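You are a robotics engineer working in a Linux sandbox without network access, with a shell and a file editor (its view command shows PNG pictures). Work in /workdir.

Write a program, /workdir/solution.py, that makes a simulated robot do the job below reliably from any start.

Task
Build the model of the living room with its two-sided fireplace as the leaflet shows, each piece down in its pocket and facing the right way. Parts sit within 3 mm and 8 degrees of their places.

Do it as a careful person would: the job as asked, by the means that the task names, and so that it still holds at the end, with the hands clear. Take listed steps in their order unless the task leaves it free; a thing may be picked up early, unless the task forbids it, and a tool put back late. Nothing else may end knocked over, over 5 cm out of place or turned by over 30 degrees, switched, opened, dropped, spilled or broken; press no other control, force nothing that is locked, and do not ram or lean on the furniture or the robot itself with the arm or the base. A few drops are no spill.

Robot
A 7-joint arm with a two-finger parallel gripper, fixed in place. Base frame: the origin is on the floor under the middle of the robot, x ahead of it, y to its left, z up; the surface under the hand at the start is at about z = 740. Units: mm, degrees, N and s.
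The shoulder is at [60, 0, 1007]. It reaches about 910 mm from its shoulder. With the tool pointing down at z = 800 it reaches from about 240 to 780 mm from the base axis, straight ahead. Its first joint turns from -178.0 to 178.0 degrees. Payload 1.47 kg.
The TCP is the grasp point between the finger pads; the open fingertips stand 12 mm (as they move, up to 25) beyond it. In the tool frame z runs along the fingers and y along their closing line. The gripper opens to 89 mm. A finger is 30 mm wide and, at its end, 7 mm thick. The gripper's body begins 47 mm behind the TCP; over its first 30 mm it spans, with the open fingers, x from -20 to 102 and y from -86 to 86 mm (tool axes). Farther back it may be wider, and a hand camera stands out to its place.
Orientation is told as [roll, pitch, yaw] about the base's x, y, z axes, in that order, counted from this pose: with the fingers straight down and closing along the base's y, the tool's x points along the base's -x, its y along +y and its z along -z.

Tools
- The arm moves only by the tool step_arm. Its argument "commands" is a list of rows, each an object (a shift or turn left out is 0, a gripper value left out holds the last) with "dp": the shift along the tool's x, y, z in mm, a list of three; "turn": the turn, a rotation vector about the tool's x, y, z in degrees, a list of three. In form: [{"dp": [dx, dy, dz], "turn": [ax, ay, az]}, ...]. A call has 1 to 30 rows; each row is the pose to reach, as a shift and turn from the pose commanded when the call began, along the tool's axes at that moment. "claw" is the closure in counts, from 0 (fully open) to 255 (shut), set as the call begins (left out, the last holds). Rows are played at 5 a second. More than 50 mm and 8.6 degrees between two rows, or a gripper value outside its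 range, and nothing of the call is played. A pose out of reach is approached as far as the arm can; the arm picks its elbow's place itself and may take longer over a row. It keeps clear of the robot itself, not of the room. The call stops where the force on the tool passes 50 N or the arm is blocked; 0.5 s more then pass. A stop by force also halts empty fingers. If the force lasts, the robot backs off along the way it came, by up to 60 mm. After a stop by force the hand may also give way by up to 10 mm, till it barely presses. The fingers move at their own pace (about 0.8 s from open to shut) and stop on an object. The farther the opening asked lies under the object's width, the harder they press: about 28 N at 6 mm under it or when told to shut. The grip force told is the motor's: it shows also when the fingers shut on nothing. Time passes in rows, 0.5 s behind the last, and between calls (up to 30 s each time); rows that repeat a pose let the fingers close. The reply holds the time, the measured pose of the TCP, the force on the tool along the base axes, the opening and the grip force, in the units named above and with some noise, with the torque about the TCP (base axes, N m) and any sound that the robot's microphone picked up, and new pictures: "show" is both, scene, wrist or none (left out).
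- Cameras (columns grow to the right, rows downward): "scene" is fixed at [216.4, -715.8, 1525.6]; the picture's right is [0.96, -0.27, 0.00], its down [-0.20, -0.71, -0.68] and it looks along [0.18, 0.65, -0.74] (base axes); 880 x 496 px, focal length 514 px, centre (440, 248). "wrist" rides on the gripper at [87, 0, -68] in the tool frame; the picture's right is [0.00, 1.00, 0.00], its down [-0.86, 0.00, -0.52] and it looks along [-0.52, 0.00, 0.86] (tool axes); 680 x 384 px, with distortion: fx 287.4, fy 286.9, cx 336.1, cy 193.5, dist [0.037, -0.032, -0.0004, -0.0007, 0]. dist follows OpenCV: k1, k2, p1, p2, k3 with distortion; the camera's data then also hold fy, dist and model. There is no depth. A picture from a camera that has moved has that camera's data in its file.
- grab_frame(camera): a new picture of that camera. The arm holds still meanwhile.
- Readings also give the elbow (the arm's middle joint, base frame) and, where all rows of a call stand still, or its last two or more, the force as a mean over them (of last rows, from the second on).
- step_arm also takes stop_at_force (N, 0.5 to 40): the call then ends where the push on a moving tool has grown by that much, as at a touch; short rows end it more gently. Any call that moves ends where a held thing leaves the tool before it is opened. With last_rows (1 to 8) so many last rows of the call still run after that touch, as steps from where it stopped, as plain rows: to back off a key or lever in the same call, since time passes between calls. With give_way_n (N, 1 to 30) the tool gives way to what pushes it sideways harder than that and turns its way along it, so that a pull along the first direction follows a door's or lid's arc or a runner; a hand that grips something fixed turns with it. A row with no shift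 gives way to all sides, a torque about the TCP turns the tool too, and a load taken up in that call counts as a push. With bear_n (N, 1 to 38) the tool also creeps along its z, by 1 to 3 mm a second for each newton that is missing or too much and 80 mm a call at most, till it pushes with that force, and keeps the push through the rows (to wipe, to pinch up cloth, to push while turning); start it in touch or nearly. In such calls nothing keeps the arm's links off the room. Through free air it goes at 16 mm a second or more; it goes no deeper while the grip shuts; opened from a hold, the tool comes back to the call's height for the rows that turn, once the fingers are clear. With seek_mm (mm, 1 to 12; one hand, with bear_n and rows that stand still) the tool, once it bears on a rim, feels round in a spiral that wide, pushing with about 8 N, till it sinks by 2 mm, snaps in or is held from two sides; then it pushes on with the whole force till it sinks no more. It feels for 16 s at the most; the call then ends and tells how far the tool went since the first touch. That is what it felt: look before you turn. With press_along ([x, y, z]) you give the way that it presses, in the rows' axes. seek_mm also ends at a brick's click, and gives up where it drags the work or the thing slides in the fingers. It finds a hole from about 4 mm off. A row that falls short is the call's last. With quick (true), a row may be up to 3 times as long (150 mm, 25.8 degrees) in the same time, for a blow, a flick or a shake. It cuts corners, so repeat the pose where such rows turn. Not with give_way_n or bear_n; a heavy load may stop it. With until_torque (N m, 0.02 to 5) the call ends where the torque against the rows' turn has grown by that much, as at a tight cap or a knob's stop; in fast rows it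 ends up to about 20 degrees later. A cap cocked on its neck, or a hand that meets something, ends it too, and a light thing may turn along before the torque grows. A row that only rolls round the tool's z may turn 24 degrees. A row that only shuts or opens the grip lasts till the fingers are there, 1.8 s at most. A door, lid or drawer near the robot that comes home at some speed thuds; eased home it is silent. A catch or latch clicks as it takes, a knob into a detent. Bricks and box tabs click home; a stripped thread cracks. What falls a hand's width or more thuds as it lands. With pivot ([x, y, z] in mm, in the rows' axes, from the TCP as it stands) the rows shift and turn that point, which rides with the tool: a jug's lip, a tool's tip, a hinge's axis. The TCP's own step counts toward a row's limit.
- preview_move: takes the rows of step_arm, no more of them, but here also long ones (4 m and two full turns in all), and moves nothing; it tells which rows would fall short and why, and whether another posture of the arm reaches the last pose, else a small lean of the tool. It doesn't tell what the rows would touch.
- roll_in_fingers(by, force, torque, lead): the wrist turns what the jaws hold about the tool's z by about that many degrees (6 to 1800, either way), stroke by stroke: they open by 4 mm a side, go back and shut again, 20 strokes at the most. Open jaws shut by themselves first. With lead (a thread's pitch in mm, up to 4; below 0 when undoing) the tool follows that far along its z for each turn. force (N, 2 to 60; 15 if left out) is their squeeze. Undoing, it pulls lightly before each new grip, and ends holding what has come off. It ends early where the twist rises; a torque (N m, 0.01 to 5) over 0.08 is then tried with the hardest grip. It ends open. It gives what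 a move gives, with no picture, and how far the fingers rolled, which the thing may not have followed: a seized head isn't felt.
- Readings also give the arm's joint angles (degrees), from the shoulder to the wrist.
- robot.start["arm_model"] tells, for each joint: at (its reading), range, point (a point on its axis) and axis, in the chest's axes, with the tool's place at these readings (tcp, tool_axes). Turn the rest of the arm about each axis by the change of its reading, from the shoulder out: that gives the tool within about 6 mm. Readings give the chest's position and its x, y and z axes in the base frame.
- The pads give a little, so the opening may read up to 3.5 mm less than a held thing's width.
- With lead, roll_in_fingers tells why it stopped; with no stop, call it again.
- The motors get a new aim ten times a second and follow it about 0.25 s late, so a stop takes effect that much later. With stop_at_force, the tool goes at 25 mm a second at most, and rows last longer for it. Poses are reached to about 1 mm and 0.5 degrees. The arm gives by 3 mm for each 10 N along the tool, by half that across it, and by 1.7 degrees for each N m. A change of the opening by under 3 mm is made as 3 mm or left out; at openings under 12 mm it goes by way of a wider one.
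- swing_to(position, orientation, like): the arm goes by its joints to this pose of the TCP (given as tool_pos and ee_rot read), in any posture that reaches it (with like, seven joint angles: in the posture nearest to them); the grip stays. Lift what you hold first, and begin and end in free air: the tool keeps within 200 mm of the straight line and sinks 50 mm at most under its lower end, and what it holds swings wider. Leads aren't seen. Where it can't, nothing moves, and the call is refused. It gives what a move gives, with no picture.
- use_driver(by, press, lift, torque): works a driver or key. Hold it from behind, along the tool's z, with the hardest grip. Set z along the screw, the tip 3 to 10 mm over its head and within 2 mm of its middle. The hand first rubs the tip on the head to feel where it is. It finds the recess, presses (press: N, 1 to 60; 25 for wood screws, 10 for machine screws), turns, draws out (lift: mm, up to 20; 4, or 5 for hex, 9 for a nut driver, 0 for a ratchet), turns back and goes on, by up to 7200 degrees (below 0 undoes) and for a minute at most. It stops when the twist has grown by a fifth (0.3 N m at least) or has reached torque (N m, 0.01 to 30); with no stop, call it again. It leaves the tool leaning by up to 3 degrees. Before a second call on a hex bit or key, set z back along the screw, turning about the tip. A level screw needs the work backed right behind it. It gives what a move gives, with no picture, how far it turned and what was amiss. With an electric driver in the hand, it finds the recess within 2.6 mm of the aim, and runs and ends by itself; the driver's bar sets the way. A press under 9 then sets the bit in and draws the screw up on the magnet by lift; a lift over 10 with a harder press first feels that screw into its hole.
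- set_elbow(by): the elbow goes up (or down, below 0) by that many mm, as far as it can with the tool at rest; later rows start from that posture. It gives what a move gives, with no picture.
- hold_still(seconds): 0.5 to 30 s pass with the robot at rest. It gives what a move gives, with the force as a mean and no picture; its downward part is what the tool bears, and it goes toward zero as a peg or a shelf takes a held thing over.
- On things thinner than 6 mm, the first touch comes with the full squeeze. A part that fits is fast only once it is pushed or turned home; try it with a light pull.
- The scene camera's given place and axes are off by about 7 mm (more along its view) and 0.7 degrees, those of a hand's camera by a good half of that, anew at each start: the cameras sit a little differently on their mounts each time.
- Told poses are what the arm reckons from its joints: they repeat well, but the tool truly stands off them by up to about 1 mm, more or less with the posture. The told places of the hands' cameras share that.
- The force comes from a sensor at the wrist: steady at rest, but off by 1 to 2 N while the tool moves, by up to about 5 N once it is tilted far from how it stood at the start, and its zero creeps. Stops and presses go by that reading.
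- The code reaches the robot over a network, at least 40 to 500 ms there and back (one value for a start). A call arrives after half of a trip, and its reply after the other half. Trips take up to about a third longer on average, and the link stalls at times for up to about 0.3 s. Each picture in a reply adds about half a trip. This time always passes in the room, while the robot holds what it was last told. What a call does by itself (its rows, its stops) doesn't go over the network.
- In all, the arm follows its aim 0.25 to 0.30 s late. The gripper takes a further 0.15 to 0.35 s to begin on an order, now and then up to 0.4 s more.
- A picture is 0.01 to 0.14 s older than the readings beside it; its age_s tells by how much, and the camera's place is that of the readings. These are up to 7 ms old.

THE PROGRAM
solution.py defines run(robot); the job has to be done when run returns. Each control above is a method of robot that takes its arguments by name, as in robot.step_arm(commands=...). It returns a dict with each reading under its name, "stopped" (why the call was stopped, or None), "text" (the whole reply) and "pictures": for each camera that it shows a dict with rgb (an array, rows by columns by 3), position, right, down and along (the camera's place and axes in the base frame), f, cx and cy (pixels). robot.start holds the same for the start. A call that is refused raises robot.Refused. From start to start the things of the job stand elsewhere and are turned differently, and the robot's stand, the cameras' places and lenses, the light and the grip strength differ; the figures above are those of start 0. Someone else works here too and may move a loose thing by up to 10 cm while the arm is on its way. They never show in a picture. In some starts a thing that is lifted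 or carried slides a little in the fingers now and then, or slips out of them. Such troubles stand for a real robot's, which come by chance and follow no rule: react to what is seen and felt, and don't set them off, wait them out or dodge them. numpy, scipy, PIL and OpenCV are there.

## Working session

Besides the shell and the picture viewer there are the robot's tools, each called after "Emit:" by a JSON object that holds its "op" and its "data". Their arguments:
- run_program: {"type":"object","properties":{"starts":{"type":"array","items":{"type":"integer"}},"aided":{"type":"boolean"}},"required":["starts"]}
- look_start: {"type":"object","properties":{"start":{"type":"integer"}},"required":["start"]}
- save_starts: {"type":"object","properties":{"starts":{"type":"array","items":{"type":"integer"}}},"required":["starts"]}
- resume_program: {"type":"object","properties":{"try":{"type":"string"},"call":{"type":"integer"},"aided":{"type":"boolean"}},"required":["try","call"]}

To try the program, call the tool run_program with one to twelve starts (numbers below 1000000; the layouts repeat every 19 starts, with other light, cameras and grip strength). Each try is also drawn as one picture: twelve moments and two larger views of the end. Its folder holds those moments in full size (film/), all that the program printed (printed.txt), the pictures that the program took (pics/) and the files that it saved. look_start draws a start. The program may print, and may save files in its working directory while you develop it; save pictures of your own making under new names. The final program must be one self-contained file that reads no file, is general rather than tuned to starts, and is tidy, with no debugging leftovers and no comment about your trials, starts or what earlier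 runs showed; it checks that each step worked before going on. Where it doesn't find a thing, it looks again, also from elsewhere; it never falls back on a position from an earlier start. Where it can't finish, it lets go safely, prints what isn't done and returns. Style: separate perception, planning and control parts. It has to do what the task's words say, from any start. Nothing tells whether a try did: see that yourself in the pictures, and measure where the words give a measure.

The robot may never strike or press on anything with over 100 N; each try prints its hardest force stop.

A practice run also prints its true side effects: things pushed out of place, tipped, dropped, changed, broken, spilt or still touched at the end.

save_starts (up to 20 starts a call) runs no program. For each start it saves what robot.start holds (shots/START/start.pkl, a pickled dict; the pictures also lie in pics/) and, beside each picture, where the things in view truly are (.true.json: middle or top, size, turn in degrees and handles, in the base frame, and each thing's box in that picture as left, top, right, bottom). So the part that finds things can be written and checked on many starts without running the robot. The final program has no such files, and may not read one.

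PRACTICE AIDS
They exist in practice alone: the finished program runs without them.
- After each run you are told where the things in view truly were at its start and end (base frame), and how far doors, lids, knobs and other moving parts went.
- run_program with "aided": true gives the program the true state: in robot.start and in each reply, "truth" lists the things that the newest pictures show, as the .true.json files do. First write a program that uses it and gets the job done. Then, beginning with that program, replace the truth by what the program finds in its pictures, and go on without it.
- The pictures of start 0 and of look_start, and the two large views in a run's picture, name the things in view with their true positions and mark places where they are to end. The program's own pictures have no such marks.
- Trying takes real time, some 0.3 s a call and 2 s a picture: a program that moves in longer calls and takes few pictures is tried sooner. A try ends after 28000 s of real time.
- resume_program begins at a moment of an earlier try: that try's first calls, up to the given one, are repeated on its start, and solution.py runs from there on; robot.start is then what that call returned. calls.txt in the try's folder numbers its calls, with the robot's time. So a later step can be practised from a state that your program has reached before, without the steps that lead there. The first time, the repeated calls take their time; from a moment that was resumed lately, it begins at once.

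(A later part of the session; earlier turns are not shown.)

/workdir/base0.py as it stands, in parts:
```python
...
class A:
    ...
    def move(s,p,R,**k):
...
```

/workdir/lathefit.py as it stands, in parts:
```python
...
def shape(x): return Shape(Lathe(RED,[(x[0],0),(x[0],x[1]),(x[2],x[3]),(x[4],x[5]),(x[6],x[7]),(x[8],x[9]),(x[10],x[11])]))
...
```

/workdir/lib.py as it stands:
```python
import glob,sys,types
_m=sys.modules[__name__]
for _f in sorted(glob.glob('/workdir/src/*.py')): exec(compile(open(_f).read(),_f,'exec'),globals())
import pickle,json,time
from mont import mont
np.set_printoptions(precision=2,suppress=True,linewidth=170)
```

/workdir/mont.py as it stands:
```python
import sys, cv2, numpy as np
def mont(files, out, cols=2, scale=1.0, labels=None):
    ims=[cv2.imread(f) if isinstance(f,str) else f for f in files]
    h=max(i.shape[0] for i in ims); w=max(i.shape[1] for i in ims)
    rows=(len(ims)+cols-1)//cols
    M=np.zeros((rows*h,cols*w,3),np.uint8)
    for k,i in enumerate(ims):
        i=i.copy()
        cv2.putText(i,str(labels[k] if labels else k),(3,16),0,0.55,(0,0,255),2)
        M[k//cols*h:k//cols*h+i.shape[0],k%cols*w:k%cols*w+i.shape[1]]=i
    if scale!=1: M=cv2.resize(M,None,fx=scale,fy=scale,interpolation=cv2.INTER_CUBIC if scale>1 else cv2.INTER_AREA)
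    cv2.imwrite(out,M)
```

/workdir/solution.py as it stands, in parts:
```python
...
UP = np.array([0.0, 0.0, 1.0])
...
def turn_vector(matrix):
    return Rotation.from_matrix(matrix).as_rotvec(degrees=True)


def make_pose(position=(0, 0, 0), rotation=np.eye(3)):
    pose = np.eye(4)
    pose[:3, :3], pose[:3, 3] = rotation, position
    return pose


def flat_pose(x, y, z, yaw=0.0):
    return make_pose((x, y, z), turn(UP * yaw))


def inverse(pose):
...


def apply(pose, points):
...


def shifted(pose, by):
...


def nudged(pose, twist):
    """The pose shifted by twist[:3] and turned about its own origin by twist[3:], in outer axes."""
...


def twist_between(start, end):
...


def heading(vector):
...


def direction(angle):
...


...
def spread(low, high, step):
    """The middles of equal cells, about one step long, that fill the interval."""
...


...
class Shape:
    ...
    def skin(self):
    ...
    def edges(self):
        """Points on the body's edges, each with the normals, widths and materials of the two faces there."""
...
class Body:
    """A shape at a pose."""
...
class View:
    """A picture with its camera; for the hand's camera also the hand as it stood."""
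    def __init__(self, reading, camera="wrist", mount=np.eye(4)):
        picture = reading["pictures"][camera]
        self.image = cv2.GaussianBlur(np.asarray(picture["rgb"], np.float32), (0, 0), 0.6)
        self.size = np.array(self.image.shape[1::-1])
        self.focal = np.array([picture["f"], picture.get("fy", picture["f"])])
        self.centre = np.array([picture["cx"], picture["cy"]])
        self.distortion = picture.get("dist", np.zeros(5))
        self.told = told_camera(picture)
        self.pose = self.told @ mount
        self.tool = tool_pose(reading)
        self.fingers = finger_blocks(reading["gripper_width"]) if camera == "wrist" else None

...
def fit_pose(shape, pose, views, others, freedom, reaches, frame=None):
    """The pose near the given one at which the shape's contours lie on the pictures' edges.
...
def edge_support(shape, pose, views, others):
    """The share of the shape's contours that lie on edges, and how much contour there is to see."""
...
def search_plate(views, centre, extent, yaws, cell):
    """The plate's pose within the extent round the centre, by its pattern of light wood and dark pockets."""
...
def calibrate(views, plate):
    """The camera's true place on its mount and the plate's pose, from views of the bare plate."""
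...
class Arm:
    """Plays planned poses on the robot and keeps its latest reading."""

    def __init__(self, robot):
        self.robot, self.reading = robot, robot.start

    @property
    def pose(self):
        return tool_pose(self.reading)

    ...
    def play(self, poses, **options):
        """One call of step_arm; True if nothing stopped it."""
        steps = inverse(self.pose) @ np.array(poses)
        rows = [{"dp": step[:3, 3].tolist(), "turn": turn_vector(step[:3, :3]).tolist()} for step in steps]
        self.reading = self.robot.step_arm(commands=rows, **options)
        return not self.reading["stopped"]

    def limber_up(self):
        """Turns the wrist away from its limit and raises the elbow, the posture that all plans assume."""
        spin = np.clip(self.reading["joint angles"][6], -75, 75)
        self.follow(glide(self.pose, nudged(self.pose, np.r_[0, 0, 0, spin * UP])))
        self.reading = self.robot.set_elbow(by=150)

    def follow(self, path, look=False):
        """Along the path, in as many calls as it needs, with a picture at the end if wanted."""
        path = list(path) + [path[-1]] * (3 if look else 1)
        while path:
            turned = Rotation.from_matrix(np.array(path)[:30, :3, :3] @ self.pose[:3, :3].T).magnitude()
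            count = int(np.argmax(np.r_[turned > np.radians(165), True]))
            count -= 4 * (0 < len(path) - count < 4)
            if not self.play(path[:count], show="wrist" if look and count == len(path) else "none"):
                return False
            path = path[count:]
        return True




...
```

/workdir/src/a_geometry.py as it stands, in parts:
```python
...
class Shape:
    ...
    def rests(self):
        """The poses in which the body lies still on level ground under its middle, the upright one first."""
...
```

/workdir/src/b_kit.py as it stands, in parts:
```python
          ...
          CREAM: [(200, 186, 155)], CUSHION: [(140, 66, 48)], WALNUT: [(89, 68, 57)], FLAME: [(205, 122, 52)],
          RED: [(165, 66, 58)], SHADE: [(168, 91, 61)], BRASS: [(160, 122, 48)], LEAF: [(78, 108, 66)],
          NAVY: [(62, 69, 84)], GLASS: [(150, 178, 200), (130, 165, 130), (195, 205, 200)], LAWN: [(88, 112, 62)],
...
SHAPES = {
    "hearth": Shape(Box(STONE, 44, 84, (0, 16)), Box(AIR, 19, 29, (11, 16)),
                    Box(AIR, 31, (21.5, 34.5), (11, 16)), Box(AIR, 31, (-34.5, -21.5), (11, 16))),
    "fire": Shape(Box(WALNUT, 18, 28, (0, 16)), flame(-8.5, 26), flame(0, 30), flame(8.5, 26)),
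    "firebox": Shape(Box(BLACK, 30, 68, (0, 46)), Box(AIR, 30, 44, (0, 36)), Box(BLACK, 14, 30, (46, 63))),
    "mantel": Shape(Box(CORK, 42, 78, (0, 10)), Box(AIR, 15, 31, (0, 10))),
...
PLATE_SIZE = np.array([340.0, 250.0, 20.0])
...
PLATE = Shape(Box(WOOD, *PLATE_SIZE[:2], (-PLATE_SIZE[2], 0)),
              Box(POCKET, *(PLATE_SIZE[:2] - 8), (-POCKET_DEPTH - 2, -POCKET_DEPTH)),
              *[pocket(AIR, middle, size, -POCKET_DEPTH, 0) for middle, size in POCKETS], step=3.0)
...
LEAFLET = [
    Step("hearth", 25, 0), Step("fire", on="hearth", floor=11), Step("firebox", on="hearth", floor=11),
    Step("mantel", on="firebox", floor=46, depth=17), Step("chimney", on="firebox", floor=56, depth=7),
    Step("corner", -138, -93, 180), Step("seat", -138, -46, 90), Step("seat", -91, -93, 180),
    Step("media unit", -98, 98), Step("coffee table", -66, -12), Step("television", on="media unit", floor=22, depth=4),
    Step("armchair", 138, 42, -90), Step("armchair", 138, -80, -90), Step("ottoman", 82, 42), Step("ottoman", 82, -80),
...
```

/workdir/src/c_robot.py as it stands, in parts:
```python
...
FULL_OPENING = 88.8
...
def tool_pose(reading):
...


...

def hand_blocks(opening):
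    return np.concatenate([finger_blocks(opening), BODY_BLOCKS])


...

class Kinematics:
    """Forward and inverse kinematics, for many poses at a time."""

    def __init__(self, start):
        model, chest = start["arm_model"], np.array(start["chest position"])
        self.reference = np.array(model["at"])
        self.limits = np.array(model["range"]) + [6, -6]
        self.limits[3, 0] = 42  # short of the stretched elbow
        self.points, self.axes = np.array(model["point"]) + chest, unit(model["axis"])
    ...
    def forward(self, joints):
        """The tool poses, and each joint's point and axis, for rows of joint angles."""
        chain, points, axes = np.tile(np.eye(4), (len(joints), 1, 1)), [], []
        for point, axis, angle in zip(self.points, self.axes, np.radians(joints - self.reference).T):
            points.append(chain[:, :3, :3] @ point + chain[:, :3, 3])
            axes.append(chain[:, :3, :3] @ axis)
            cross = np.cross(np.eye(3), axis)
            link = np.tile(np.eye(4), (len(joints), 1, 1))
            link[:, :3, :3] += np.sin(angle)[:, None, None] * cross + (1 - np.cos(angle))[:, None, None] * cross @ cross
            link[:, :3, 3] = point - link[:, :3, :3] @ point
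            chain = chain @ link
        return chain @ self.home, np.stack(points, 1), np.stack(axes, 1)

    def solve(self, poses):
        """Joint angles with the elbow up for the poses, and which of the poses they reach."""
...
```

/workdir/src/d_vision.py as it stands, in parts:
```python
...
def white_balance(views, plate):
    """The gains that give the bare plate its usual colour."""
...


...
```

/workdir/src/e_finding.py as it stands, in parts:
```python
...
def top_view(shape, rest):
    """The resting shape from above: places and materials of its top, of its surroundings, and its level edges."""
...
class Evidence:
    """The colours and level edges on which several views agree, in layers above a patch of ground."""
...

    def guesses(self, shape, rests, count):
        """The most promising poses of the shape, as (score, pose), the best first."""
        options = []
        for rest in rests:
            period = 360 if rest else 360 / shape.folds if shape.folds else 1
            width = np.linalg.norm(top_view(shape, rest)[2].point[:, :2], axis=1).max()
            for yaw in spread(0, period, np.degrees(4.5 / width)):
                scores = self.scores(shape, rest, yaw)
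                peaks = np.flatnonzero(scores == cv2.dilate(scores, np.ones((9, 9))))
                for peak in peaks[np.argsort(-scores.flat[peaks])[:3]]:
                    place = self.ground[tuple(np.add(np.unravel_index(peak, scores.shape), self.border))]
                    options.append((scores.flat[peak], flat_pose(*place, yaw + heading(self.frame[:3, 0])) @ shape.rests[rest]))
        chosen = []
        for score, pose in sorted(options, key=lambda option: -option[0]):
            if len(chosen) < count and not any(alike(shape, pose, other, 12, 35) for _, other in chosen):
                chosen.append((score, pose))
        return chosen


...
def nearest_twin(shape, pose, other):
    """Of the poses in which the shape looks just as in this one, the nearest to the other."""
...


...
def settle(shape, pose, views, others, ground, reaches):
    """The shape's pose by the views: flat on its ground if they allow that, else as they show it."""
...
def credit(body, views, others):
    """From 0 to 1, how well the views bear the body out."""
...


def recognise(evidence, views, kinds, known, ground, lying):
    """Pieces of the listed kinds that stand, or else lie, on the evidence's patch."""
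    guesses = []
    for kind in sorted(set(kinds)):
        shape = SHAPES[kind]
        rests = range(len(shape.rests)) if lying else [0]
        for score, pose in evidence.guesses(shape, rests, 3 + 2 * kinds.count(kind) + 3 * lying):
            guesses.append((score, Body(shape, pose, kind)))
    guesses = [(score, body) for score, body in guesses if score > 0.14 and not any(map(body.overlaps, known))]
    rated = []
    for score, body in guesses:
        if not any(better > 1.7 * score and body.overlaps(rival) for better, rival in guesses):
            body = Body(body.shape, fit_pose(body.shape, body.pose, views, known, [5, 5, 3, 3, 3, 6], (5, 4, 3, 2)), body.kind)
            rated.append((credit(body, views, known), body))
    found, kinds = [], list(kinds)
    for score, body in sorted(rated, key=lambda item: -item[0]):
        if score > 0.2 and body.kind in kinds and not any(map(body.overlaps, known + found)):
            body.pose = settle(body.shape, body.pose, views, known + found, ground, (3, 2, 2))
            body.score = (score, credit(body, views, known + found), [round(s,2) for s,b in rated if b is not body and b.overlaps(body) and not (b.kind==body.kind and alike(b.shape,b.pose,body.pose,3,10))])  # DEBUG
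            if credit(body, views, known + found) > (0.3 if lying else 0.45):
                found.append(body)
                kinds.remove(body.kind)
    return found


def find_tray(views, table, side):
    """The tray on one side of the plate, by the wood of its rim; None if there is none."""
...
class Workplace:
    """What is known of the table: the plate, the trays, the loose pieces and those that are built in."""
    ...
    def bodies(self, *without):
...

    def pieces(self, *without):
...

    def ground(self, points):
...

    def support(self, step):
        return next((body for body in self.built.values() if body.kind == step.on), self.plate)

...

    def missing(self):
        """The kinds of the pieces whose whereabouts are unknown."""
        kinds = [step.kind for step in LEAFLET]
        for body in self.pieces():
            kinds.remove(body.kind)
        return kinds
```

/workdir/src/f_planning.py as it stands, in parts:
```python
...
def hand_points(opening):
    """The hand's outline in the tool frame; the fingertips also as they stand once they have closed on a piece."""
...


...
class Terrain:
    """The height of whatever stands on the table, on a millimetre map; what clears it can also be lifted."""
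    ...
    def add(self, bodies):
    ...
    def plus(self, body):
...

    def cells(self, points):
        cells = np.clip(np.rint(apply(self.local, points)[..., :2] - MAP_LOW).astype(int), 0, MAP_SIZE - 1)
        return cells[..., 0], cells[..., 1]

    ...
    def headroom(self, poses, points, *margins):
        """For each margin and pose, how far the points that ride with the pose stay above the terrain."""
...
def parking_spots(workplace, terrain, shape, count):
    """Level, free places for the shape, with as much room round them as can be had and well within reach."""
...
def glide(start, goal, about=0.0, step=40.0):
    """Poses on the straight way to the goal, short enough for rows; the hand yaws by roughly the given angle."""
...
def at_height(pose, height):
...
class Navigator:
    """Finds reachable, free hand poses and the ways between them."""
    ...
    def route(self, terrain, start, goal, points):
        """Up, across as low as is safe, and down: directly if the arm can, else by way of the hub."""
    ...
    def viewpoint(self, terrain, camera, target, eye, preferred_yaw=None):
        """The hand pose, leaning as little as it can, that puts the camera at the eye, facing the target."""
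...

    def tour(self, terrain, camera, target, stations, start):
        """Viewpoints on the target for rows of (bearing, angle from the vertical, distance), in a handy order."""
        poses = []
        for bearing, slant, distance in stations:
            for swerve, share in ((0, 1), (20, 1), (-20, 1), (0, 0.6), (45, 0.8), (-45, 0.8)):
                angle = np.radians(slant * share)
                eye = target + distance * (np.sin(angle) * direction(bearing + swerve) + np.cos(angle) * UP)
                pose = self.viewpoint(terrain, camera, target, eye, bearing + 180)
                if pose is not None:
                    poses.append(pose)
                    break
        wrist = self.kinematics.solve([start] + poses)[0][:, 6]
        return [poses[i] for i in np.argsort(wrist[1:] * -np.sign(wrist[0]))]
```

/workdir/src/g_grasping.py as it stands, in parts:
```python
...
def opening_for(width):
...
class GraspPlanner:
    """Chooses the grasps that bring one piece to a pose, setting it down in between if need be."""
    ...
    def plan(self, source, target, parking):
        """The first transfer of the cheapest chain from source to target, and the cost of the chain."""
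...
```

View /workdir/v/a.png

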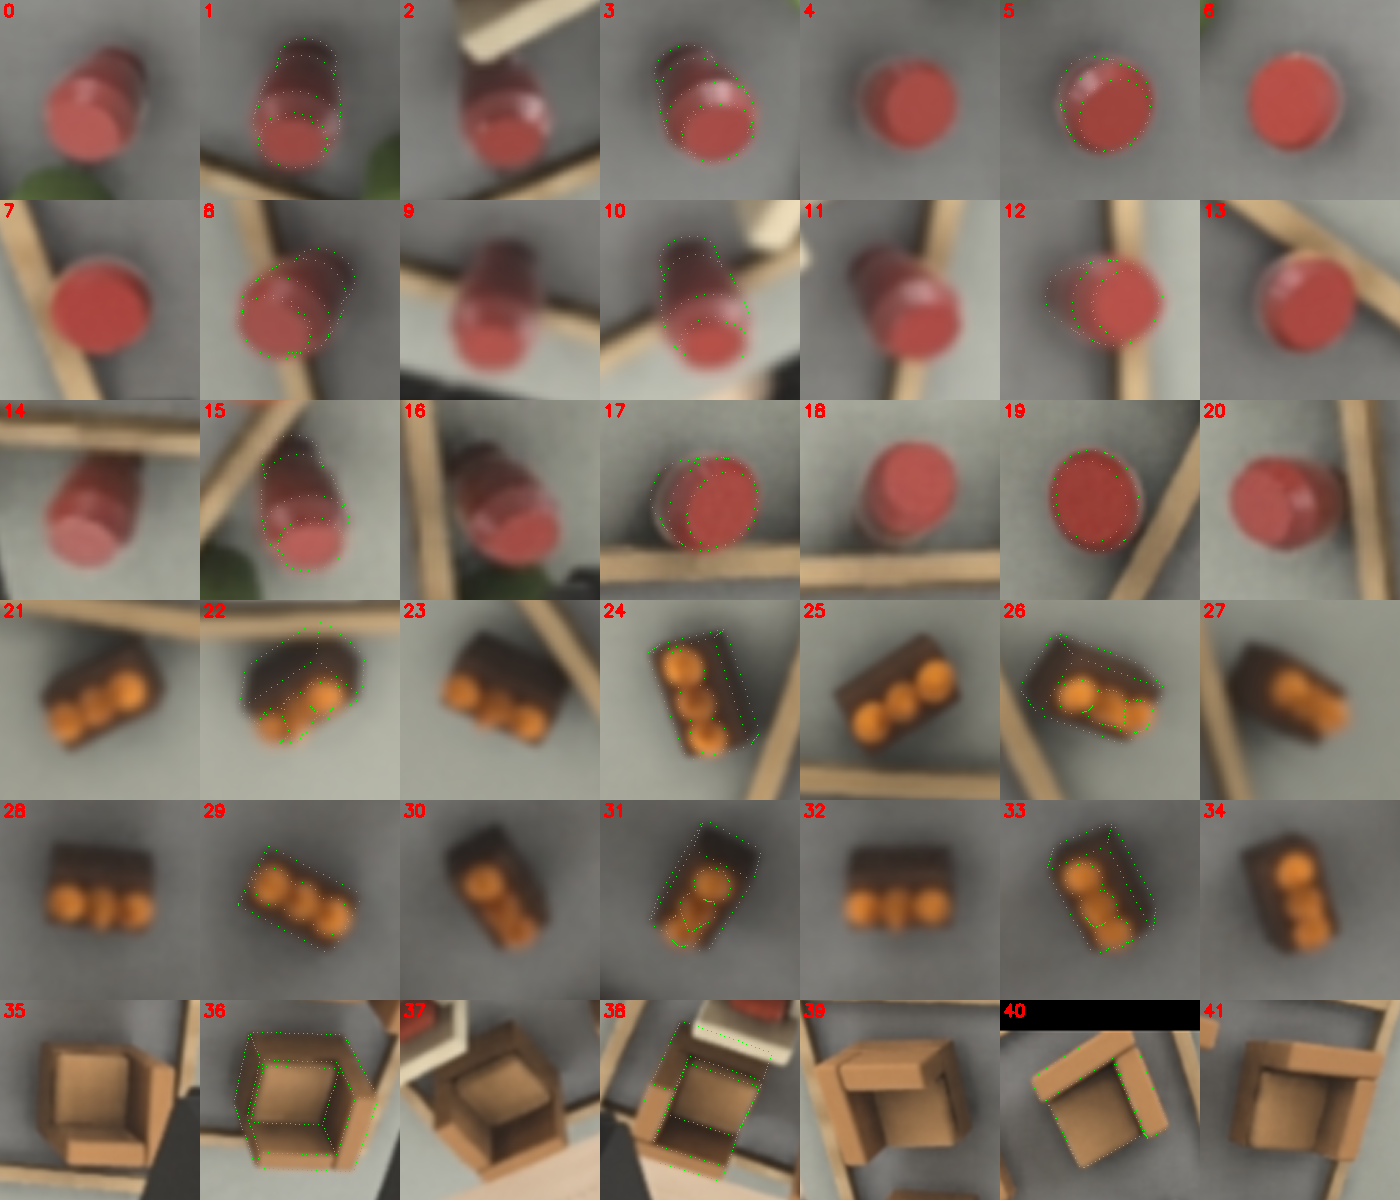

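```bash
cd /workdir; python3 - <<'E'
s=open('src/b_kit.py').read()
s=s.replace("RED: [(165, 66, 58)]","RED: [(165, 66, 58), (128, 70, 65)]")
open('src/b_kit.py','w').write(s)
s=open('src/e_finding.py').read()
s=s.replace('''        rests = range(len(shape.rests)) if lying else [0]
        for score, pose in evidence.guesses(shape, rests, 3 + 2 * kinds.count(kind) + 3 * lying):
            guesses.append((score, Body(shape, pose, kind)))
''','''        for rest in range(len(shape.rests) if lying else 1):
            guesses += [(score, Body(shape, pose, kind)) for score, pose in evidence.guesses(shape, rest, 3 + 2 * kinds.count(kind))]
''')
old=s[s.index("    def guesses(self"):s.index("        chosen = []")]
new='''    def guesses(self, shape, rest, count):
        """The most promising poses of the shape in that rest, as (score, pose), the best first."""
        options, period = [], 360 if rest else 360 / shape.folds if shape.folds else 1
        width = np.linalg.norm(top_view(shape, rest)[2].point[:, :2], axis=1).max()
        for yaw in spread(0, period, np.degrees(4.5 / width)):
            scores = self.scores(shape, rest, yaw)
            peaks = np.flatnonzero(scores == cv2.dilate(scores, np.ones((9, 9))))
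            for peak in peaks[np.argsort(-scores.flat[peaks])[:3]]:
                place = self.ground[tuple(np.add(np.unravel_index(peak, scores.shape), self.border))]
                options.append((scores.flat[peak], flat_pose(*place, yaw + heading(self.frame[:3, 0])) @ shape.rests[rest]))
'''
s=s.replace(old,new)
s=s.replace('''    def missing(self):''','''    def move_plate(self, pose):
        """Takes the plate, with all that is built on it, to stand at the pose."""
        change = pose @ inverse(self.plate.pose)
        for body in (self.plate, *self.built.values()):
            body.pose = change @ body.pose

    def missing(self):''')
open('src/e_finding.py','w').write(s)

s=open('src/f_planning.py').read()
old=s[s.index("    def tour(self"):]
new='''    def tour(self, terrain, camera, frame, stations, start):
        """Viewpoints, in a handy order, for rows of target x and y, bearing, angle from the vertical and distance."""
        poses = []
        for x, y, bearing, slant, distance in stations:
            target, bearing = apply(frame, [x, y, 22]), bearing + heading(frame[:3, 0])
            for swerve, share in ((0, 1), (20, 1), (-20, 1), (0, 0.6), (45, 0.8), (-45, 0.8)):
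                angle = np.radians(slant * share)
                eye = target + distance * (np.sin(angle) * direction(bearing + swerve) + np.cos(angle) * UP)
                pose = self.viewpoint(terrain, camera, target, eye, bearing + 180)
                if pose is not None:
                    poses.append(pose)
                    break
        wrist = self.kinematics.solve([start] + poses)[0][:, 6]
        return [poses[i] for i in np.argsort(wrist[1:] * -np.sign(wrist[0]))]


'''
s=s.replace(old,new)
open('src/f_planning.py','w').write(s)

s=open('src/c_robot.py').read()
old=s[s.index("def hand_blocks"):s.index("class Kinematics")]
s=s.replace(old,'')
open('src/c_robot.py','w').write(s)
E
cat > src/h_control.py <<'E'
# ======================================================================================
# Control: the arm
# ======================================================================================


class Setback(Exception):
    """A step went wrong in a way that a fresh look and a new try may mend."""


class Arm:
    """Plays planned poses on the robot and keeps its latest reading."""

    def __init__(self, robot):
        self.robot, self.reading = robot, robot.start

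    @property
    def pose(self):
        return tool_pose(self.reading)

    @property
    def opening(self):
        return self.reading["gripper_width"]

    def play(self, poses, look=False, **options):
        """One call of step_arm; True if nothing stopped it."""
        steps = inverse(self.pose) @ np.array(poses)
        rows = [{"dp": step[:3, 3].tolist(), "turn": turn_vector(step[:3, :3]).tolist()} for step in steps]
        self.reading = self.robot.step_arm(commands=rows, show="wrist" if look else "none", **options)
        return not self.reading["stopped"]

    def limber_up(self):
        """Turns the wrist away from its limit and raises the elbow, the posture that all plans assume."""
        spin = np.clip(self.reading["joint angles"][6], -75, 75)
        self.follow(glide(self.pose, nudged(self.pose, np.r_[0, 0, 0, spin * UP])))
        self.reading = self.robot.set_elbow(by=150)

    def follow(self, path, look=False, **options):
        """Along the path, in as many calls as it needs, with a picture at the end if wanted."""
        path = list(path) + [path[-1]] * (3 if look else 1)
        while path:
            turned = Rotation.from_matrix(np.array(path)[:30, :3, :3] @ self.pose[:3, :3].T).magnitude()
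            count = int(np.argmax(np.r_[turned > np.radians(165), True]))
            count -= 4 * (0 < len(path) - count < 4)
            if not self.play(path[:count], look and count == len(path), **options):
                return False
            path = path[count:]
        return True

    def creep(self, goal, step, force, look=False):
        """Straight to the goal in rows of that length; False if a touch ended the move."""
        return self.follow(glide(self.pose, goal, step=step), look, stop_at_force=force)

    def align(self, goal):
        """Takes out what is left between the pose and a goal close by."""
        for _ in range(3):
            if np.all(np.abs(twist_between(self.pose, goal)) < [0.12, 0.12, 0.4, 0.15, 0.15, 0.1]):
                break
            self.follow(glide(self.pose, goal, step=5))
            note("align", err=twist_between(goal, self.pose))  # DEBUG

    def rest(self, look=False, opening=None):
        """Stands still, while the fingers go to the opening if one is given."""
        options = {} if opening is None else {"claw": claw_for(opening)}
        return self.play([self.pose] * (1 if opening is None else 4), look, **options)


def claw_for(opening):
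    return int(round(255 * (1 - opening / FULL_OPENING)))


# ======================================================================================
# Control: looking round
# ======================================================================================

# Rows of target x and y on the table, bearing, angle from the vertical and distance of the camera.
PLATE_STATIONS = [(-100, -45, 0, 31, 250), (100, 45, 0, 31, 250), (100, -45, 180, 31, 250), (-100, 45, 180, 31, 250),
                  (0, 0, 90, 31, 260), (0, 0, 270, 31, 260), (0, 0, 45, 4, 250), (0, 0, 225, 4, 250),
                  (0, 0, 170, 52, 280), (0, 0, 330, 52, 280)]
SIDES = (-1, 1)


def stations_round(x, y, turned=0):
    return [(x, y, bearing + turned, 31, 320) for bearing in range(0, 360, 60)] + [(x, y, turned, 3, 330)]


class Scout:
    """Moves the camera round and keeps the knowledge of the workplace up to date."""

    def __init__(self, arm):
        self.arm, self.mount, self.gain = arm, np.eye(4), 1.0
        self.workplace = self.navigator = None
        self.kinematics = Kinematics(arm.reading)
        self.camera = inverse(arm.pose) @ self.view().pose

    def view(self):
        return View(self.arm.reading, mount=self.mount, gain=self.gain)

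    def terrain(self, *without):
        """The terrain as known; while a piece is missing, it may stand anywhere."""
        workplace = self.workplace
        terrain = Terrain(workplace.table, workplace.bodies(*without))
        heights = [SHAPES[kind].high[2] for kind in workplace.missing()]
        return terrain.raised(workplace.table[2, 3] + max(heights) + 10) if heights else terrain

    def visit(self, stations):
        """Readings with pictures from those of the stations that the arm can get to."""
        terrain, readings = self.terrain(), []
        for pose in self.navigator.tour(terrain, self.camera, self.workplace.table, stations, self.arm.pose):
            path = self.navigator.route(terrain, self.arm.pose, pose, hand_points(FULL_OPENING))
            if path and self.arm.follow(path, look=True, claw=0):
                readings.append(self.arm.reading)
        return readings

    def views(self, stations):
        return [View(reading, mount=self.mount, gain=self.gain) for reading in self.visit(stations)]

    def lay_out(self, plate):
        table = flat_pose(*plate[:2, 3], plate[2, 3] - PLATE_SIZE[2], heading(plate[:3, 0]))
        self.workplace = Workplace(table, Body(PLATE, plate, "plate"))
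        self.navigator = Navigator(self.kinematics, apply(table, [0, -80, 240]))

    def find_plate(self):
        """Finds the plate from afar, then measures it, and with it the camera's mount and colours, from close by."""
        views = [View(self.arm.reading, "scene"), self.view()]
        self.arm.limber_up()
        plate, _ = search_plate(views, np.array([450, 0, 760.0]), 520, np.arange(0, 360, 4), 5)
        plate, _ = search_plate(views, plate[:3, 3], 30, heading(plate[:3, 0]) + np.arange(-4, 4, 0.5), 2.5)
        self.lay_out(plate)
        readings = self.visit(PLATE_STATIONS)
        self.mount, plate = calibrate([View(reading) for reading in readings], plate)
        self.gain = white_balance([View(reading, mount=self.mount) for reading in readings], plate)
        self.camera = self.camera @ self.mount
        self.lay_out(plate)
        note("cal", mount=self.mount, gain=self.gain, plate=plate)  # DEBUG

    def survey(self):
        """Finds the trays and the pieces in and beside them."""
        workplace = self.workplace
        seen = {side: self.views(stations_round(335 * side, -10)) for side in SIDES}
        workplace.trays = [tray for side in SIDES if (tray := find_tray(seen[side], workplace.table, side))]
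        self.identify(seen)

    def identify(self, seen):
        workplace = self.workplace
        evidence = {side: Evidence(views, workplace.table @ flat_pose(360 * side, -10, 0), (185, 205), workplace.ground)
                    for side, views in seen.items()}
        for lying, side in itertools.product((False, True), seen):
            workplace.loose += recognise(evidence[side], seen[side], workplace.missing(), workplace.pieces(), workplace.ground, lying)
        note("found", loose=[(b.kind, b.pose) for b in workplace.loose], trays=[b.pose for b in workplace.trays])  # DEBUG

    def search(self, sides, turned=0):
        """Looks the sides over again: forgets what is gone from its place there, and finds what is missing."""
        workplace = self.workplace
        seen = {side: self.views(stations_round(335 * side, -10, turned)) for side in sides}
        for piece in list(workplace.loose):
            views = seen.get(workplace.side_of(piece.middle))
            if views:
                piece.pose = settle(piece.shape, piece.pose, views, workplace.pieces(piece), workplace.ground, (3, 2, 2))
                if credit(piece, views, workplace.pieces(piece)) < 0.35:
                    workplace.loose.remove(piece)
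        self.identify(seen)


# ======================================================================================
# Control: taking a piece and putting it down
# ======================================================================================


class Handler:
    """Carries out one transfer, checking by sight and touch as it goes."""

    def __init__(self, scout, piece, transfer):
        self.scout, self.arm, self.workplace = scout, scout.arm, scout.workplace
        self.piece, self.transfer = piece, transfer
        self.opening, self.grip = opening_for(transfer.width), inverse(transfer.grasp)
        self.terrain = scout.terrain(piece)

    @property
    def others(self):
        return self.workplace.bodies(self.piece)

    def travel(self, terrain, goal, points, **options):
        path = self.scout.navigator.route(terrain, self.arm.pose, goal, points)
        if not path or not self.arm.follow(path, look=True, **options):
            raise Setback("the way is not free")

    def above(self, terrain, tool, points, least):
        """The pose over the given one at which the points clear the terrain round them."""
        return shifted(tool, UP * max(least, 16 - terrain.headroom(tool[None], points, 16)[0, 0]))

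    def sight_piece(self, views):
        """Refits the piece where it stands, and gives the pose from which to grip it."""
        piece = self.piece
        before = piece.pose
        piece.pose = fit_pose(piece.shape, piece.pose, views, self.others, [2, 2, 0.3, 0.1, 0.1, 2], (6, 4, 3, 2, 2))
        note("sight", kind=piece.kind, pose=piece.pose, moved=twist_between(before, piece.pose), credit=credit(piece, views[-1:], self.others))  # DEBUG
        if credit(piece, views[-1:], self.others) < 0.25:
            raise Setback("the piece is not where it was")
        return nearest_twin(piece.shape, piece.pose, self.transfer.source) @ self.transfer.grasp

    def take(self):
        piece, points = self.piece, hand_points(self.opening)
        terrain = self.terrain.plus(piece)
        hover = self.above(terrain, self.transfer.source @ self.transfer.grasp, points, 60)
        self.travel(terrain, hover, points, claw=claw_for(self.opening))
        views = [self.scout.view()]
        tool = self.sight_piece(views)
        self.arm.align(at_height(tool, hover[2, 3]))
        if not self.arm.creep(shifted(tool, 4 * UP), 5, 4, look=True):
            raise Setback("the fingers met something")
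        tool = self.sight_piece(views + [self.scout.view()])
        if not self.arm.creep(tool, 1, 3):
            note("floor")  # DEBUG
            self.arm.follow([shifted(self.arm.pose, UP)])
        piece.pose = nearest_twin(piece.shape, piece.pose, self.transfer.source)
        self.grip = inverse(self.arm.pose) @ piece.pose
        self.arm.rest(opening=0)
        note("closed", width=self.arm.opening, want=self.transfer.width, grip=self.grip, plan=inverse(self.transfer.grasp))  # DEBUG
        if not -4.5 < self.arm.opening - self.transfer.width < 2.5:
            raise Setback("the fingers did not close on the piece")
        self.arm.creep(shifted(self.arm.pose, 12 * UP), 3, 8, look=True)
        self.sight_grip([0.5, 1, 0.2, 0.5, 0.5, 1.5])

    def sight_grip(self, freedom):
        """Refits the piece in the fingers."""
        piece, view = self.piece, self.scout.view()
        before = self.grip
        frame = make_pose(apply(view.tool @ self.grip, piece.shape.middle), view.tool[:3, :3])
        piece.pose = fit_pose(piece.shape, view.tool @ self.grip, [view], self.others, freedom, (5, 4, 3, 2, 2), frame)
        self.grip = inverse(view.tool) @ piece.pose
        note("grip", kind=piece.kind, grip=self.grip, moved=twist_between(before, self.grip), support=edge_support(piece.shape, piece.pose, [view], self.others), width=self.arm.opening)  # DEBUG

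    def sight_place(self, step):
        """Refits the plate and the piece that is to bear this one, and gives the tool's pose for the place."""
        workplace, view = self.workplace, self.scout.view()
        self.sight_grip([0.5, 0.5, 0.2, 0.3, 0.5, 0.5])
        plate, support = workplace.plate, workplace.support(step)
        before = workplace.place(step)
        frame = make_pose(workplace.place(step)[:3, 3])
        workplace.move_plate(fit_pose(PLATE, plate.pose, [view], workplace.pieces(), [1, 1, 0.5, 0.1, 0.1, 0.5], (5, 3, 2, 2), frame))
        if support is not plate:
            support.pose = fit_pose(support.shape, support.pose, [view], workplace.bodies(support), [0.4, 0.4, 0.05, 0.02, 0.02, 0.7], (3, 2, 2))
        note("place", plate=plate.pose, place=workplace.place(step), moved=twist_between(before, workplace.place(step)), support=edge_support(support.shape, support.pose, [view], workplace.bodies(support)))  # DEBUG
        return nearest_twin(self.piece.shape, workplace.place(step), self.piece.pose) @ inverse(self.grip)

    def load_points(self):
        piece = self.piece.shape
        return np.vstack([hand_points(self.opening), apply(self.grip, np.vstack([piece.skin.point, piece.edges.point]))])

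    def insert(self, step):
        points = self.load_points()
        hover = self.above(self.terrain, self.transfer.target @ inverse(self.grip), points, step.depth + 20)
        self.travel(self.terrain, hover, points)
        tool = self.sight_place(step)
        self.arm.align(at_height(tool, hover[2, 3]))
        self.arm.creep(shifted(tool, (step.depth + 3) * UP), 4, 3, look=True)
        for attempt in range(4):
            tool = self.sight_place(step)
            self.arm.align(shifted(tool, (step.depth + 2.5) * UP))
            err = twist_between(tool, self.arm.pose)  # DEBUG
            self.arm.creep(shifted(tool, -2.5 * UP), 0.8, 2.5)
            left = self.arm.pose[2, 3] - tool[2, 3]
            note("insert", left=left, err=err, after=twist_between(tool, self.arm.pose), force=self.arm.reading["force"], stopped=self.arm.reading["stopped"])  # DEBUG
            self.arm.rest(look=True)
            if left < 1.8:
                break
        self.release(nearest_twin(self.piece.shape, self.workplace.place(step), self.piece.pose))

    def set_down(self):
        points, tool = self.load_points(), self.transfer.target @ inverse(self.grip)
        self.travel(self.terrain, self.above(self.terrain, tool, points, 25), points)
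        self.sight_grip([0.5, 0.5, 0.2, 0.3, 0.5, 0.5])
        tool = self.transfer.target @ inverse(self.grip)
        self.arm.creep(shifted(tool, 4 * UP), 4, 3)
        self.arm.creep(shifted(tool, -3 * UP), 0.8, 2)
        self.release(self.transfer.target)

    def release(self, pose):
        piece = self.piece
        piece.pose = pose
        self.arm.rest(opening=self.opening)
        self.arm.creep(self.above(self.terrain.plus(piece), self.arm.pose, hand_points(self.opening), 45), 5, 6, look=True)
        view = self.scout.view()
        seen = fit_pose(piece.shape, pose, [view], self.others, [2, 2, 1, 2, 2, 3], (6, 4, 3, 2, 2))
        note("released", kind=piece.kind, moved=twist_between(pose, seen), credit=credit(Body(piece.shape, seen), [view], self.others))  # DEBUG


# ======================================================================================
# Control: the job
# ======================================================================================


def plan_transfer(scout, piece, target):
    terrain = scout.terrain(piece)

    def parking(rest):
        yaws = range(0, 360, 90) if piece.shape.folds or rest[2, 2] < 0.9 else [0]
        spots = parking_spots(scout.workplace, terrain, piece.shape, 2)
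        return [flat_pose(*spot, yaw + heading(spot) + 45 * count) @ rest for count, spot in enumerate(spots) for yaw in yaws]

    return GraspPlanner(scout.kinematics, scout.camera, terrain, piece.shape).plan(piece.pose, target, parking)


def build_in(scout, step):
    workplace = scout.workplace
    for _ in range(4):
        plans = [(*plan_transfer(scout, piece, workplace.place(step)), piece) for piece in workplace.loose if piece.kind == step.kind]
        transfer, total, piece = min(plans, key=lambda plan: plan[1])
        note("plan", kind=step.kind, cost=transfer.cost, total=total, width=transfer.width, grasp=transfer.grasp, source=transfer.source, target=transfer.target)  # DEBUG
        if not np.isfinite(total):
            raise Setback("no grasp")
        handler = Handler(scout, piece, transfer)
        handler.take()
        if transfer.cost < total:
            handler.set_down()
            continue
        handler.insert(step)
        workplace.loose.remove(piece)
        workplace.built[step] = piece
        return


def run(robot):
    scout = Scout(Arm(robot))
    scout.find_plate()
    scout.survey()
    for step in LEAFLET:
        build_in(scout, step)
E
python3 - <<'E'
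s=open('/workdir/src/f_planning.py').read()
s=s.replace('''    def cells(self, points):''','''    def raised(self, height):
        terrain = copy.copy(self)
        terrain.heights, terrain.widened = np.maximum(self.heights, np.float32(height)), {}
        return terrain

    def cells(self, points):''')
open('/workdir/src/f_planning.py','w').write(s)
s=open('/workdir/src/e_finding.py').read()
s=s.replace('''    def support(self, step):''','''    def side_of(self, point):
        """-1 left of the plate, 1 right of it and 0 between."""
        x = apply(inverse(self.table), point)[0]
        return int(np.sign(x) * (abs(x) > PLATE_SIZE[0] / 2 + 5))

    def support(self, step):''')
open('/workdir/src/e_finding.py','w').write(s)
E
cat > dev/log.py <<'E'
import pickle, traceback
LOG, CALLS = [], []
def note(what, **kw): LOG.append(dict(what=what, call=len(CALLS), **kw))
class Proxy:
    def __init__(self, robot):
        self._r = robot; self.start = robot.start; self.Refused = robot.Refused
    def __getattr__(self, name):
        f = getattr(self._r, name)
        def g(**kw):
            r = f(**kw)
            s = dict(r); s['pictures'] = {c: {k: v for k, v in p.items() if k != 'rgb'} for c, p in (r.get('pictures') or {}).items()}
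            CALLS.append((name, kw, s)); return r
        return g
_run = run
def run(robot):
    try: _run(Proxy(robot))
    except Exception: print(traceback.format_exc()[-900:])
    finally: pickle.dump((LOG, CALLS, robot.start), open('log.pkl', 'wb'))
E
cat > build.py <<'E'
import glob,sys
s=''.join(open(f).read() for f in sorted(glob.glob('/workdir/src/*.py')))
if len(sys.argv)==1: s=''.join(l for l in s.splitlines(True) if '# DEBUG' not in l)
for f in sys.argv[1:]: s+='\n\n'+open(f).read()
open('/workdir/solution.py','w').write(s.rstrip()+'\n')
E
echo "def note(*a,**k): pass" >> lib.py; sed -i 's/linewidth=170)def/linewidth=170)\ndef/' lib.py; tail -3 lib.py; python3 build.py dev/log.py; python3 -c "import solution"; df -h /workdir | tail -1; du -sh runs
```

```text
from mont import mont
np.set_printoptions(precision=2,suppress=True,linewidth=170)
def note(*a,**k): pass
/dev/vda        252G  2.1G   80G   3% /
652M	runs
```

Emit:
{"op": "run_program", "data": {"starts": [0]}}

```text
start 0: the program ran to its end; ended at 885 s after 329 calls; force stops 0; side effects: model chair is still touched; picture: runs/010_start0/film.png
truly, at the start (base frame, mm): model hearth middle [452.0, 311.0, 753.0], turned 2.0 degrees; model log fire middle [369.0, 361.0, 760.0], turned -86.0 degrees; model firebox middle [500.0, -229.0, 776.0], turned -2.0 degrees; model mantel middle [420.0, -233.0, 750.0], turned 2.0 degrees; model chimney middle [578.0, -357.0, 768.0], turned 4.0 degrees; model sofa corner middle [291.0, 436.0, 766.0], turned -87.0 degrees; model sofa seat middle [289.0, 361.0, 766.0], turned -93.0 degrees; model sofa seat middle [358.0, 289.0, 766.0], turned 134.0 degrees; model coffee table middle [423.0, 443.0, 757.0], turned -174.0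 degrees; model media unit middle [511.0, 392.0, 758.0], turned -97.0 degrees; model television middle [475.0, -365.0, 767.0], turned 125.0 degrees; model ottoman middle [292.0, 286.0, 758.0], turned -90.0 degrees; model ottoman middle [325.0, -336.0, 758.0], turned -115.0 degrees; model armchair middle [369.0, 436.0, 771.0], turned -85.0 degrees; model armchair middle [409.0, -321.0, 771.0], turned -83.0 degrees; model pedestal table middle [405.0, -429.0, 760.0], turned -32.0 degrees
truly, at the end (base frame, mm): model hearth middle [454.0, 6.0, 763.0], turned -87.0 degrees; model log fire middle [454.0, 5.0, 782.0], turned -87.0 degrees; model firebox middle [454.0, 5.0, 798.0], turned -87.0 degrees; model mantel middle [454.0, 5.0, 818.0], turned 93.0 degrees; model chimney middle [454.0, 5.0, 846.0], turned 92.0 degrees; model sofa corner middle [352.0, 164.0, 776.0], turned -87.0 degrees; model sofa seat middle [399.0, 166.0, 776.0], turned -177.0 degrees; model sofa seat middle [355.0, 117.0, 776.0], turned -87.0 degrees; model coffee table middle [437.0, 96.0, 767.0], turned -87.0 degrees; model media unit middle [545.0, 134.0, 768.0], turned -87.0 degrees; model television middle [545.0, 134.0, 799.0], turned -87.0 degrees; model ottoman middle [292.0, 286.0, 758.0], turned -90.0 degrees; model ottoman middle [325.0, -336.0, 758.0], turned -115.0 degrees; model armchair middle [503.0, -105.0, 783.0], turned 4.0 degrees; model armchair middle [233.0, -138.0, 1382.0], turned 6.0 degrees; model pedestal table middle [405.0, -429.0, 760.0], turned -32.0 degrees
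^^^^^^^^^^^^^^^^^^^^^^
  File "solution.py", line 1435, in align
    self.follow(glide(self.pose, goal, step=5))
    ~~~~~~~~~~~^^^^^^^^^^^^^^^^^^^^^^^^^^^^^^^^
  File "solution.py", line 1421, in follow
    if not self.play(path[:count], look and count == len(path), **options):
           ~~~~~~~~~^^^^^^^^^^^^^^^^^^^^^^^^^^^^^^^^^^^^^^^^^^^^^^^^^^^^^^
  File "solution.py", line 1405, in play
    self.reading = self.robot.step_arm(commands=rows, show="wrist" if look else "none", **options)
                   ~~~~~~~~~~~~~~~~~~~^^^^^^^^^^^^^^^^^^^^^^^^^^^^^^^^^^^^^^^^^^^^^^^^^^^^^^^^^^^^
  File "solution.py", line 1717, in g
    r = f(**kw)
           ~~~~~~~~~~~~^^
Refused: row 1 steps farther than a row can; nothing moved
```

```bash
cd /workdir; cat > show.py <<'E'
from lib import *
import sys
def load(run): 
    d=glob.glob(f'/workdir/runs/{run}*')[0];return (d,*pickle.load(open(d+'/log.pkl','rb')))
def fmt(v):
    if isinstance(v,np.ndarray): return str(v.round(2)) if v.ndim==1 else None
    if isinstance(v,(float,np.floating)): return f'{v:.2f}'
    if isinstance(v,tuple): return ' '.join(map(fmt,v))
    if isinstance(v,list) and len(v)>7: return None
    if isinstance(v,list) and v and isinstance(v[0],np.ndarray): return None
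    return str(v)
if __name__=='__main__':
    d,LOG,CALLS,st=load(sys.argv[1]);a,b=(int(x) for x in sys.argv[2:4]);only=sys.argv[4:]
    for e in LOG:
        if a<=e['call']<=b and (not only or e['what'] in only): print(e['call'],e['what'],' '.join(f'{k}={fmt(v)}' for k,v in e.items() if k not in('what','call') and fmt(v)))
E
python3 show.py 010_start0 0 100; python3 show.py 010_start0 300 400; ls runs/010_start0/pics | head -5; tail -12 runs/010_start0/calls.txt | cut -c1-200
```

```text
12 cal gain=[0.96 0.97 0.95]
26 found 
26 plan kind=hearth cost=3.97 total=3.97 width=44.00
28 sight kind=hearth moved=[ 0.07 -0.01  0.05 -0.02  0.   -0.02] credit=0.90
29 align err=[ 0.66 -0.21 -0.16  0.32  0.01 -0.06]
30 align err=[-0.24  0.39 -0.16 -0.18  0.09 -0.06]
31 align err=[-0.54  0.29  0.64 -0.18  0.09 -0.06]
32 sight kind=hearth moved=[ 0.07 -0.19  0.37 -0.04 -0.01 -0.04] credit=0.74
34 closed width=44.00 want=44.00
35 grip kind=hearth moved=[ 0.05  0.46 -0.01  0.2   0.02 -0.06] support=0.90 131.50 width=44.00
36 grip kind=hearth moved=[-0.07 -0.18 -0.03  0.    0.07  0.1 ] support=0.88 131.50 width=44.00
36 place moved=[-0.01 -0.25  0.26 -0.07 -0.05 -0.01] support=0.93 410.59
37 align err=[-0.08  0.89  0.39 -0.17  0.22 -0.45]
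38 align err=[ 0.12 -0.41 -0.31 -0.35 -0.29  0.05]
39 align err=[-0.08 -0.01 -0.71  0.34  0.05  0.05]
40 grip kind=hearth moved=[-0.01  0.13  0.04 -0.01  0.06 -0.01] support=0.88 131.51 width=44.00
40 place moved=[-0.16 -0.14 -0.23 -0.02  0.03 -0.  ] support=0.92 315.83
41 align err=[ 0.34 -0.11 -0.14 -0.16  0.14  0.07]
42 align err=[-0.46 -0.01  0.36 -0.23 -0.37 -0.03]
43 align err=[-0.26 -0.01  0.46 -0.16  0.14 -0.03]
44 insert left=-0.14 err=[-0.26 -0.01  7.96 -0.16  0.14 -0.03] after=[-0.26 -0.11 -0.14  0.34  0.06  0.07] force=[-0.2, -0.7, 0.7] stopped=stopped in row 14: the force on the tool changed by as much as was asked; the commanded pose now lies on the row's line, as far along as the tool got
47 released kind=hearth moved=[ 0.36 -0.01 -0.28  0.21  0.08  0.1 ] credit=0.87
47 plan kind=fire cost=4.16 total=4.16 width=18.00
48 sight kind=fire moved=[-0.51 -0.17 -0.04  0.   -0.    0.23] credit=0.59
49 align err=[-0.31 -0.55  0.29 -0.12  0.19 -0.27]
50 align err=[ 0.99  0.05 -0.21 -0.12  0.29  0.23]
51 align err=[-0.11  0.45  0.09  0.23 -0.38  0.23]
52 sight kind=fire moved=[ 0.05  0.12 -0.08 -0.    0.    0.01] credit=0.45
54 closed width=18.10 want=18.00
55 grip kind=fire moved=[ 0.27 -0.15  0.05  0.01 -0.04 -0.18] support=0.41 52.55 width=18.10
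56 grip kind=fire moved=[-0.24  0.06 -0.05 -0.01 -0.09  0.01] support=0.44 51.13 width=18.10
56 place moved=[ 0.39  0.07  0.27  0.01 -0.03 -0.02] support=0.87 81.59
57 align err=[ 0.05 -0.59 -0.25  0.05 -0.02 -0.06]
58 align err=[ 0.25  0.51  0.85  0.05 -0.02 -0.06]
59 align err=[ 0.05 -0.69 -0.45  0.05 -0.02  0.44]
60 grip kind=fire moved=[ 0.35 -0.13  0.06 -0.02 -0.04  0.02] support=0.43 52.36 width=18.10
60 place moved=[ 0.3   0.13 -0.19 -0.01 -0.01  0.14] support=0.85 87.78
61 align err=[ 0.53  0.13 -0.24  0.04  0.03 -0.22]
62 align err=[-0.87 -0.47 -0.34  0.04  0.03  0.28]
63 align err=[ 0.43  0.03 -0.44  0.04  0.03 -0.22]
64 insert left=3.96 err=[ 0.43  0.03  7.06  0.04  0.03 -0.22] after=[ 0.73  0.23  3.96  0.04  0.03 -0.22] force=[-0.3, -0.7, -0.1] stopped=stopped in row 7: the force on the tool changed by as much as was asked; the commanded pose now lies on the row's line, as far along as the tool got
65 grip kind=fire moved=[-0.29  0.02 -0.05  0.   -0.08 -0.01] support=0.33 52.25 width=18.10
65 place moved=[ 0.09 -0.18  0.05  0.01  0.02  0.06] support=0.78 89.36
66 align err=[-0.72 -0.53 -0.14  0.03  0.09  0.23]
67 align err=[-0.32  0.67  0.26  0.03  0.09  0.23]
68 align err=[ 0.18 -0.53 -0.04 -0.04 -0.41 -0.27]
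69 insert left=3.86 err=[ 0.18 -0.53  7.46 -0.04 -0.41 -0.27] after=[ 0.58 -0.33  3.86  0.03  0.09 -0.27] force=[-0.3, -0.8, -0.2] stopped=stopped in row 7: the force on the tool changed by as much as was asked; the commanded pose now lies on the row's line, as far along as the tool got
70 grip kind=fire moved=[-0.22 -0.03 -0.04 -0.   -0.07 -0.01] support=0.34 51.07 width=18.10
70 place moved=[-0.1   0.05  0.05  0.01  0.01 -0.02] support=0.79 88.58
71 align err=[-0.71  0.25 -0.35 -0.48  0.13  0.27]
72 align err=[ 0.49 -0.55  0.85  0.03 -0.04 -0.33]
73 align err=[-0.31  0.85 -0.25  0.03 -0.04  0.27]
74 insert left=0.45 err=[-0.31  0.85  7.25  0.03 -0.04  0.27] after=[-0.31 -0.15  0.45  0.03 -0.04  0.17] force=[-0.3, -0.8, 0.3] stopped=stopped in row 11: the force on the tool changed by as much as was asked; the commanded pose now lies on the row's line, as far along as the tool got
77 released kind=fire moved=[ 0.07  0.17 -0.12  0.83 -0.79  0.31] credit=0.54
77 plan kind=firebox cost=2.20 total=2.20 width=68.00
78 sight kind=firebox moved=[-0.6  -0.02 -0.42  0.01  0.02 -0.04] credit=0.56
79 align err=[-0.52 -0.47  0.18  0.37 -0.43 -0.18]
80 align err=[ 0.48  0.13  0.18 -0.    0.18  0.21]
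81 align err=[ 0.38  0.13 -0.02  0.    0.28  0.21]
82 sight kind=firebox moved=[-0.32 -0.05  0.07  0.02 -0.02 -0.06] credit=0.37
84 closed width=68.00 want=68.00
85 grip kind=firebox moved=[ 0.4   0.09  0.22 -0.03  0.45 -0.1 ] support=0.39 89.75 width=68.00
86 grip kind=firebox moved=[ 0.04 -0.09  0.16  0.04  0.12  0.06] support=0.66 98.84 width=68.00
86 place moved=[-0.19  0.03 -0.31  0.03  0.01 -0.15] support=0.94 129.41
87 align err=[ 0.   -0.17  0.39 -0.07  0.2  -0.11]
88 align err=[ 0.4   0.93  0.39 -0.25 -0.29 -0.08]
89 align err=[ 0.1  -0.37 -0.91  0.44  0.03 -0.16]
90 grip kind=firebox moved=[ 0.26 -0.17  0.21 -0.09  0.24 -0.08] support=0.58 99.59 width=68.00
90 place moved=[ 0.19 -0.1  -0.03  0.01  0.01 -0.02] support=0.69 84.71
91 align err=[ 0.26 -0.29  0.26  0.08  0.2  -0.11]
92 align err=[ 0.26 -0.29  0.26  0.08  0.2  -0.11]
93 align err=[ 0.36  0.71 -1.24  0.   -0.28 -0.08]
94 insert left=3.36 err=[ 0.36  0.71  6.26  0.   -0.28 -0.08] after=[-0.04 -0.19  3.36  0.   -0.28 -0.08] force=[0.2, -0.6, 0.0] stopped=stopped in row 6: the force on the tool changed by as much as was asked; the commanded pose now lies on the row's line, as far along as the tool got
95 grip kind=firebox moved=[-0.25  0.06  0.11  0.    0.1   0.04] support=0.60 98.45 width=68.00
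95 place moved=[-0.1  -0.09  0.08  0.01  0.    0.15] support=0.73 78.68
96 align err=[ 0.08  0.19  0.4  -0.03  0.19  0.2 ]
97 align err=[ 0.08  0.19  0.2  -0.03  0.19  0.2 ]
98 align err=[-0.12  0.09 -1.   -0.11 -0.3  -0.27]
99 insert left=0.20 err=[-0.12  0.09  6.5  -0.11 -0.3  -0.27] after=[-0.02  0.09  0.2  -0.03  0.09 -0.27] force=[0.4, -0.8, 0.6] stopped=stopped in row 11: the force on the tool changed by as much as was asked; the commanded pose now lies on the row's line, as far along as the tool got
300 align err=[ 0.13 -0.87 -0.3   0.09  0.13 -0.3 ]
301 align err=[ 0.23  0.33 -0.5   0.09  0.13 -0.2 ]
302 grip kind=armchair moved=[-0.2  -0.17 -0.02  0.02  0.18 -0.05] support=0.71 41.18 width=36.00
302 place moved=[ 4.61  0.4  -3.27 -0.02 -0.14 -0.25] support=0.07 309.27
303 align err=[-0.23  0.18 -0.62 -0.15  0.04 -0.69]
304 align err=[-0.23  0.08  0.18  0.36 -0.14 -1.19]
305 align err=[-0.23  0.08 -0.02 -0.15  0.04 -0.69]
306 insert left=-2.72 err=[-0.23  0.08  7.48 -0.15  0.04 -0.69] after=[ 0.67 -0.32 -2.72  0.35 -0.04 -0.69] force=[0.3, -0.2, -0.1] stopped=None
309 released kind=armchair moved=[-0.07  4.54  0.27  1.87 -0.94 -1.86] credit=0.12
309 plan kind=armchair cost=3.28 total=3.28 width=38.00
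311 sight kind=armchair moved=[ 0.23 -0.17  0.02 -0.01 -0.02 -0.05] credit=0.70
312 align err=[ 0.45 -0.11 -0.52 -0.19  0.    0.05]
313 align err=[ 0.35 -0.11  0.58 -0.19  0.    0.05]
314 align err=[-0.45  1.19  0.48  0.32 -0.04  0.05]
315 sight kind=armchair moved=[-0.03 -0.03  0.   -0.04 -0.03  0.34] credit=0.57
317 closed width=37.90 want=38.00
318 grip kind=armchair moved=[-0.14  0.38  0.14  0.03 -0.41 -0.51] support=0.67 87.61 width=37.90
320 grip kind=armchair moved=[ 0.35 -0.28  0.21 -0.   -0.1  -0.09] support=0.61 87.47 width=37.90
320 place moved=[-40.41 -10.38 -10.42   0.01   0.04   0.42] support=0.08 268.96
321 align err=[-0.52 -0.82  0.1   0.16 -0.32  2.42]
322 align err=[-0.32  0.58 -0.    0.16 -0.32  1.92]
323 align err=[ 0.88  0.18  0.1   0.16 -0.32  1.92]
324 grip kind=armchair moved=[-0.5   0.18 -0.01 -0.05  0.16  0.05] support=0.65 87.74 width=37.90
324 place moved=[-243.74  -51.11 -224.91   -0.29    0.13    0.09] support=0.08 691.77
000_scene.json
000_scene.png
000_wrist.json
000_wrist.png
003_wrist.json
317 834.6 s step_arm
318 837.2 s step_arm
319 843.1 s step_arm
320 848.1 s step_arm
321 851.5 s step_arm
322 852.8 s step_arm
323 854.2 s step_arm
324 858.4 s step_arm
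325 865.7 s step_arm
326 872.8 s step_arm
327 879.8 s step_arm
328 884.3 s step_arm
```

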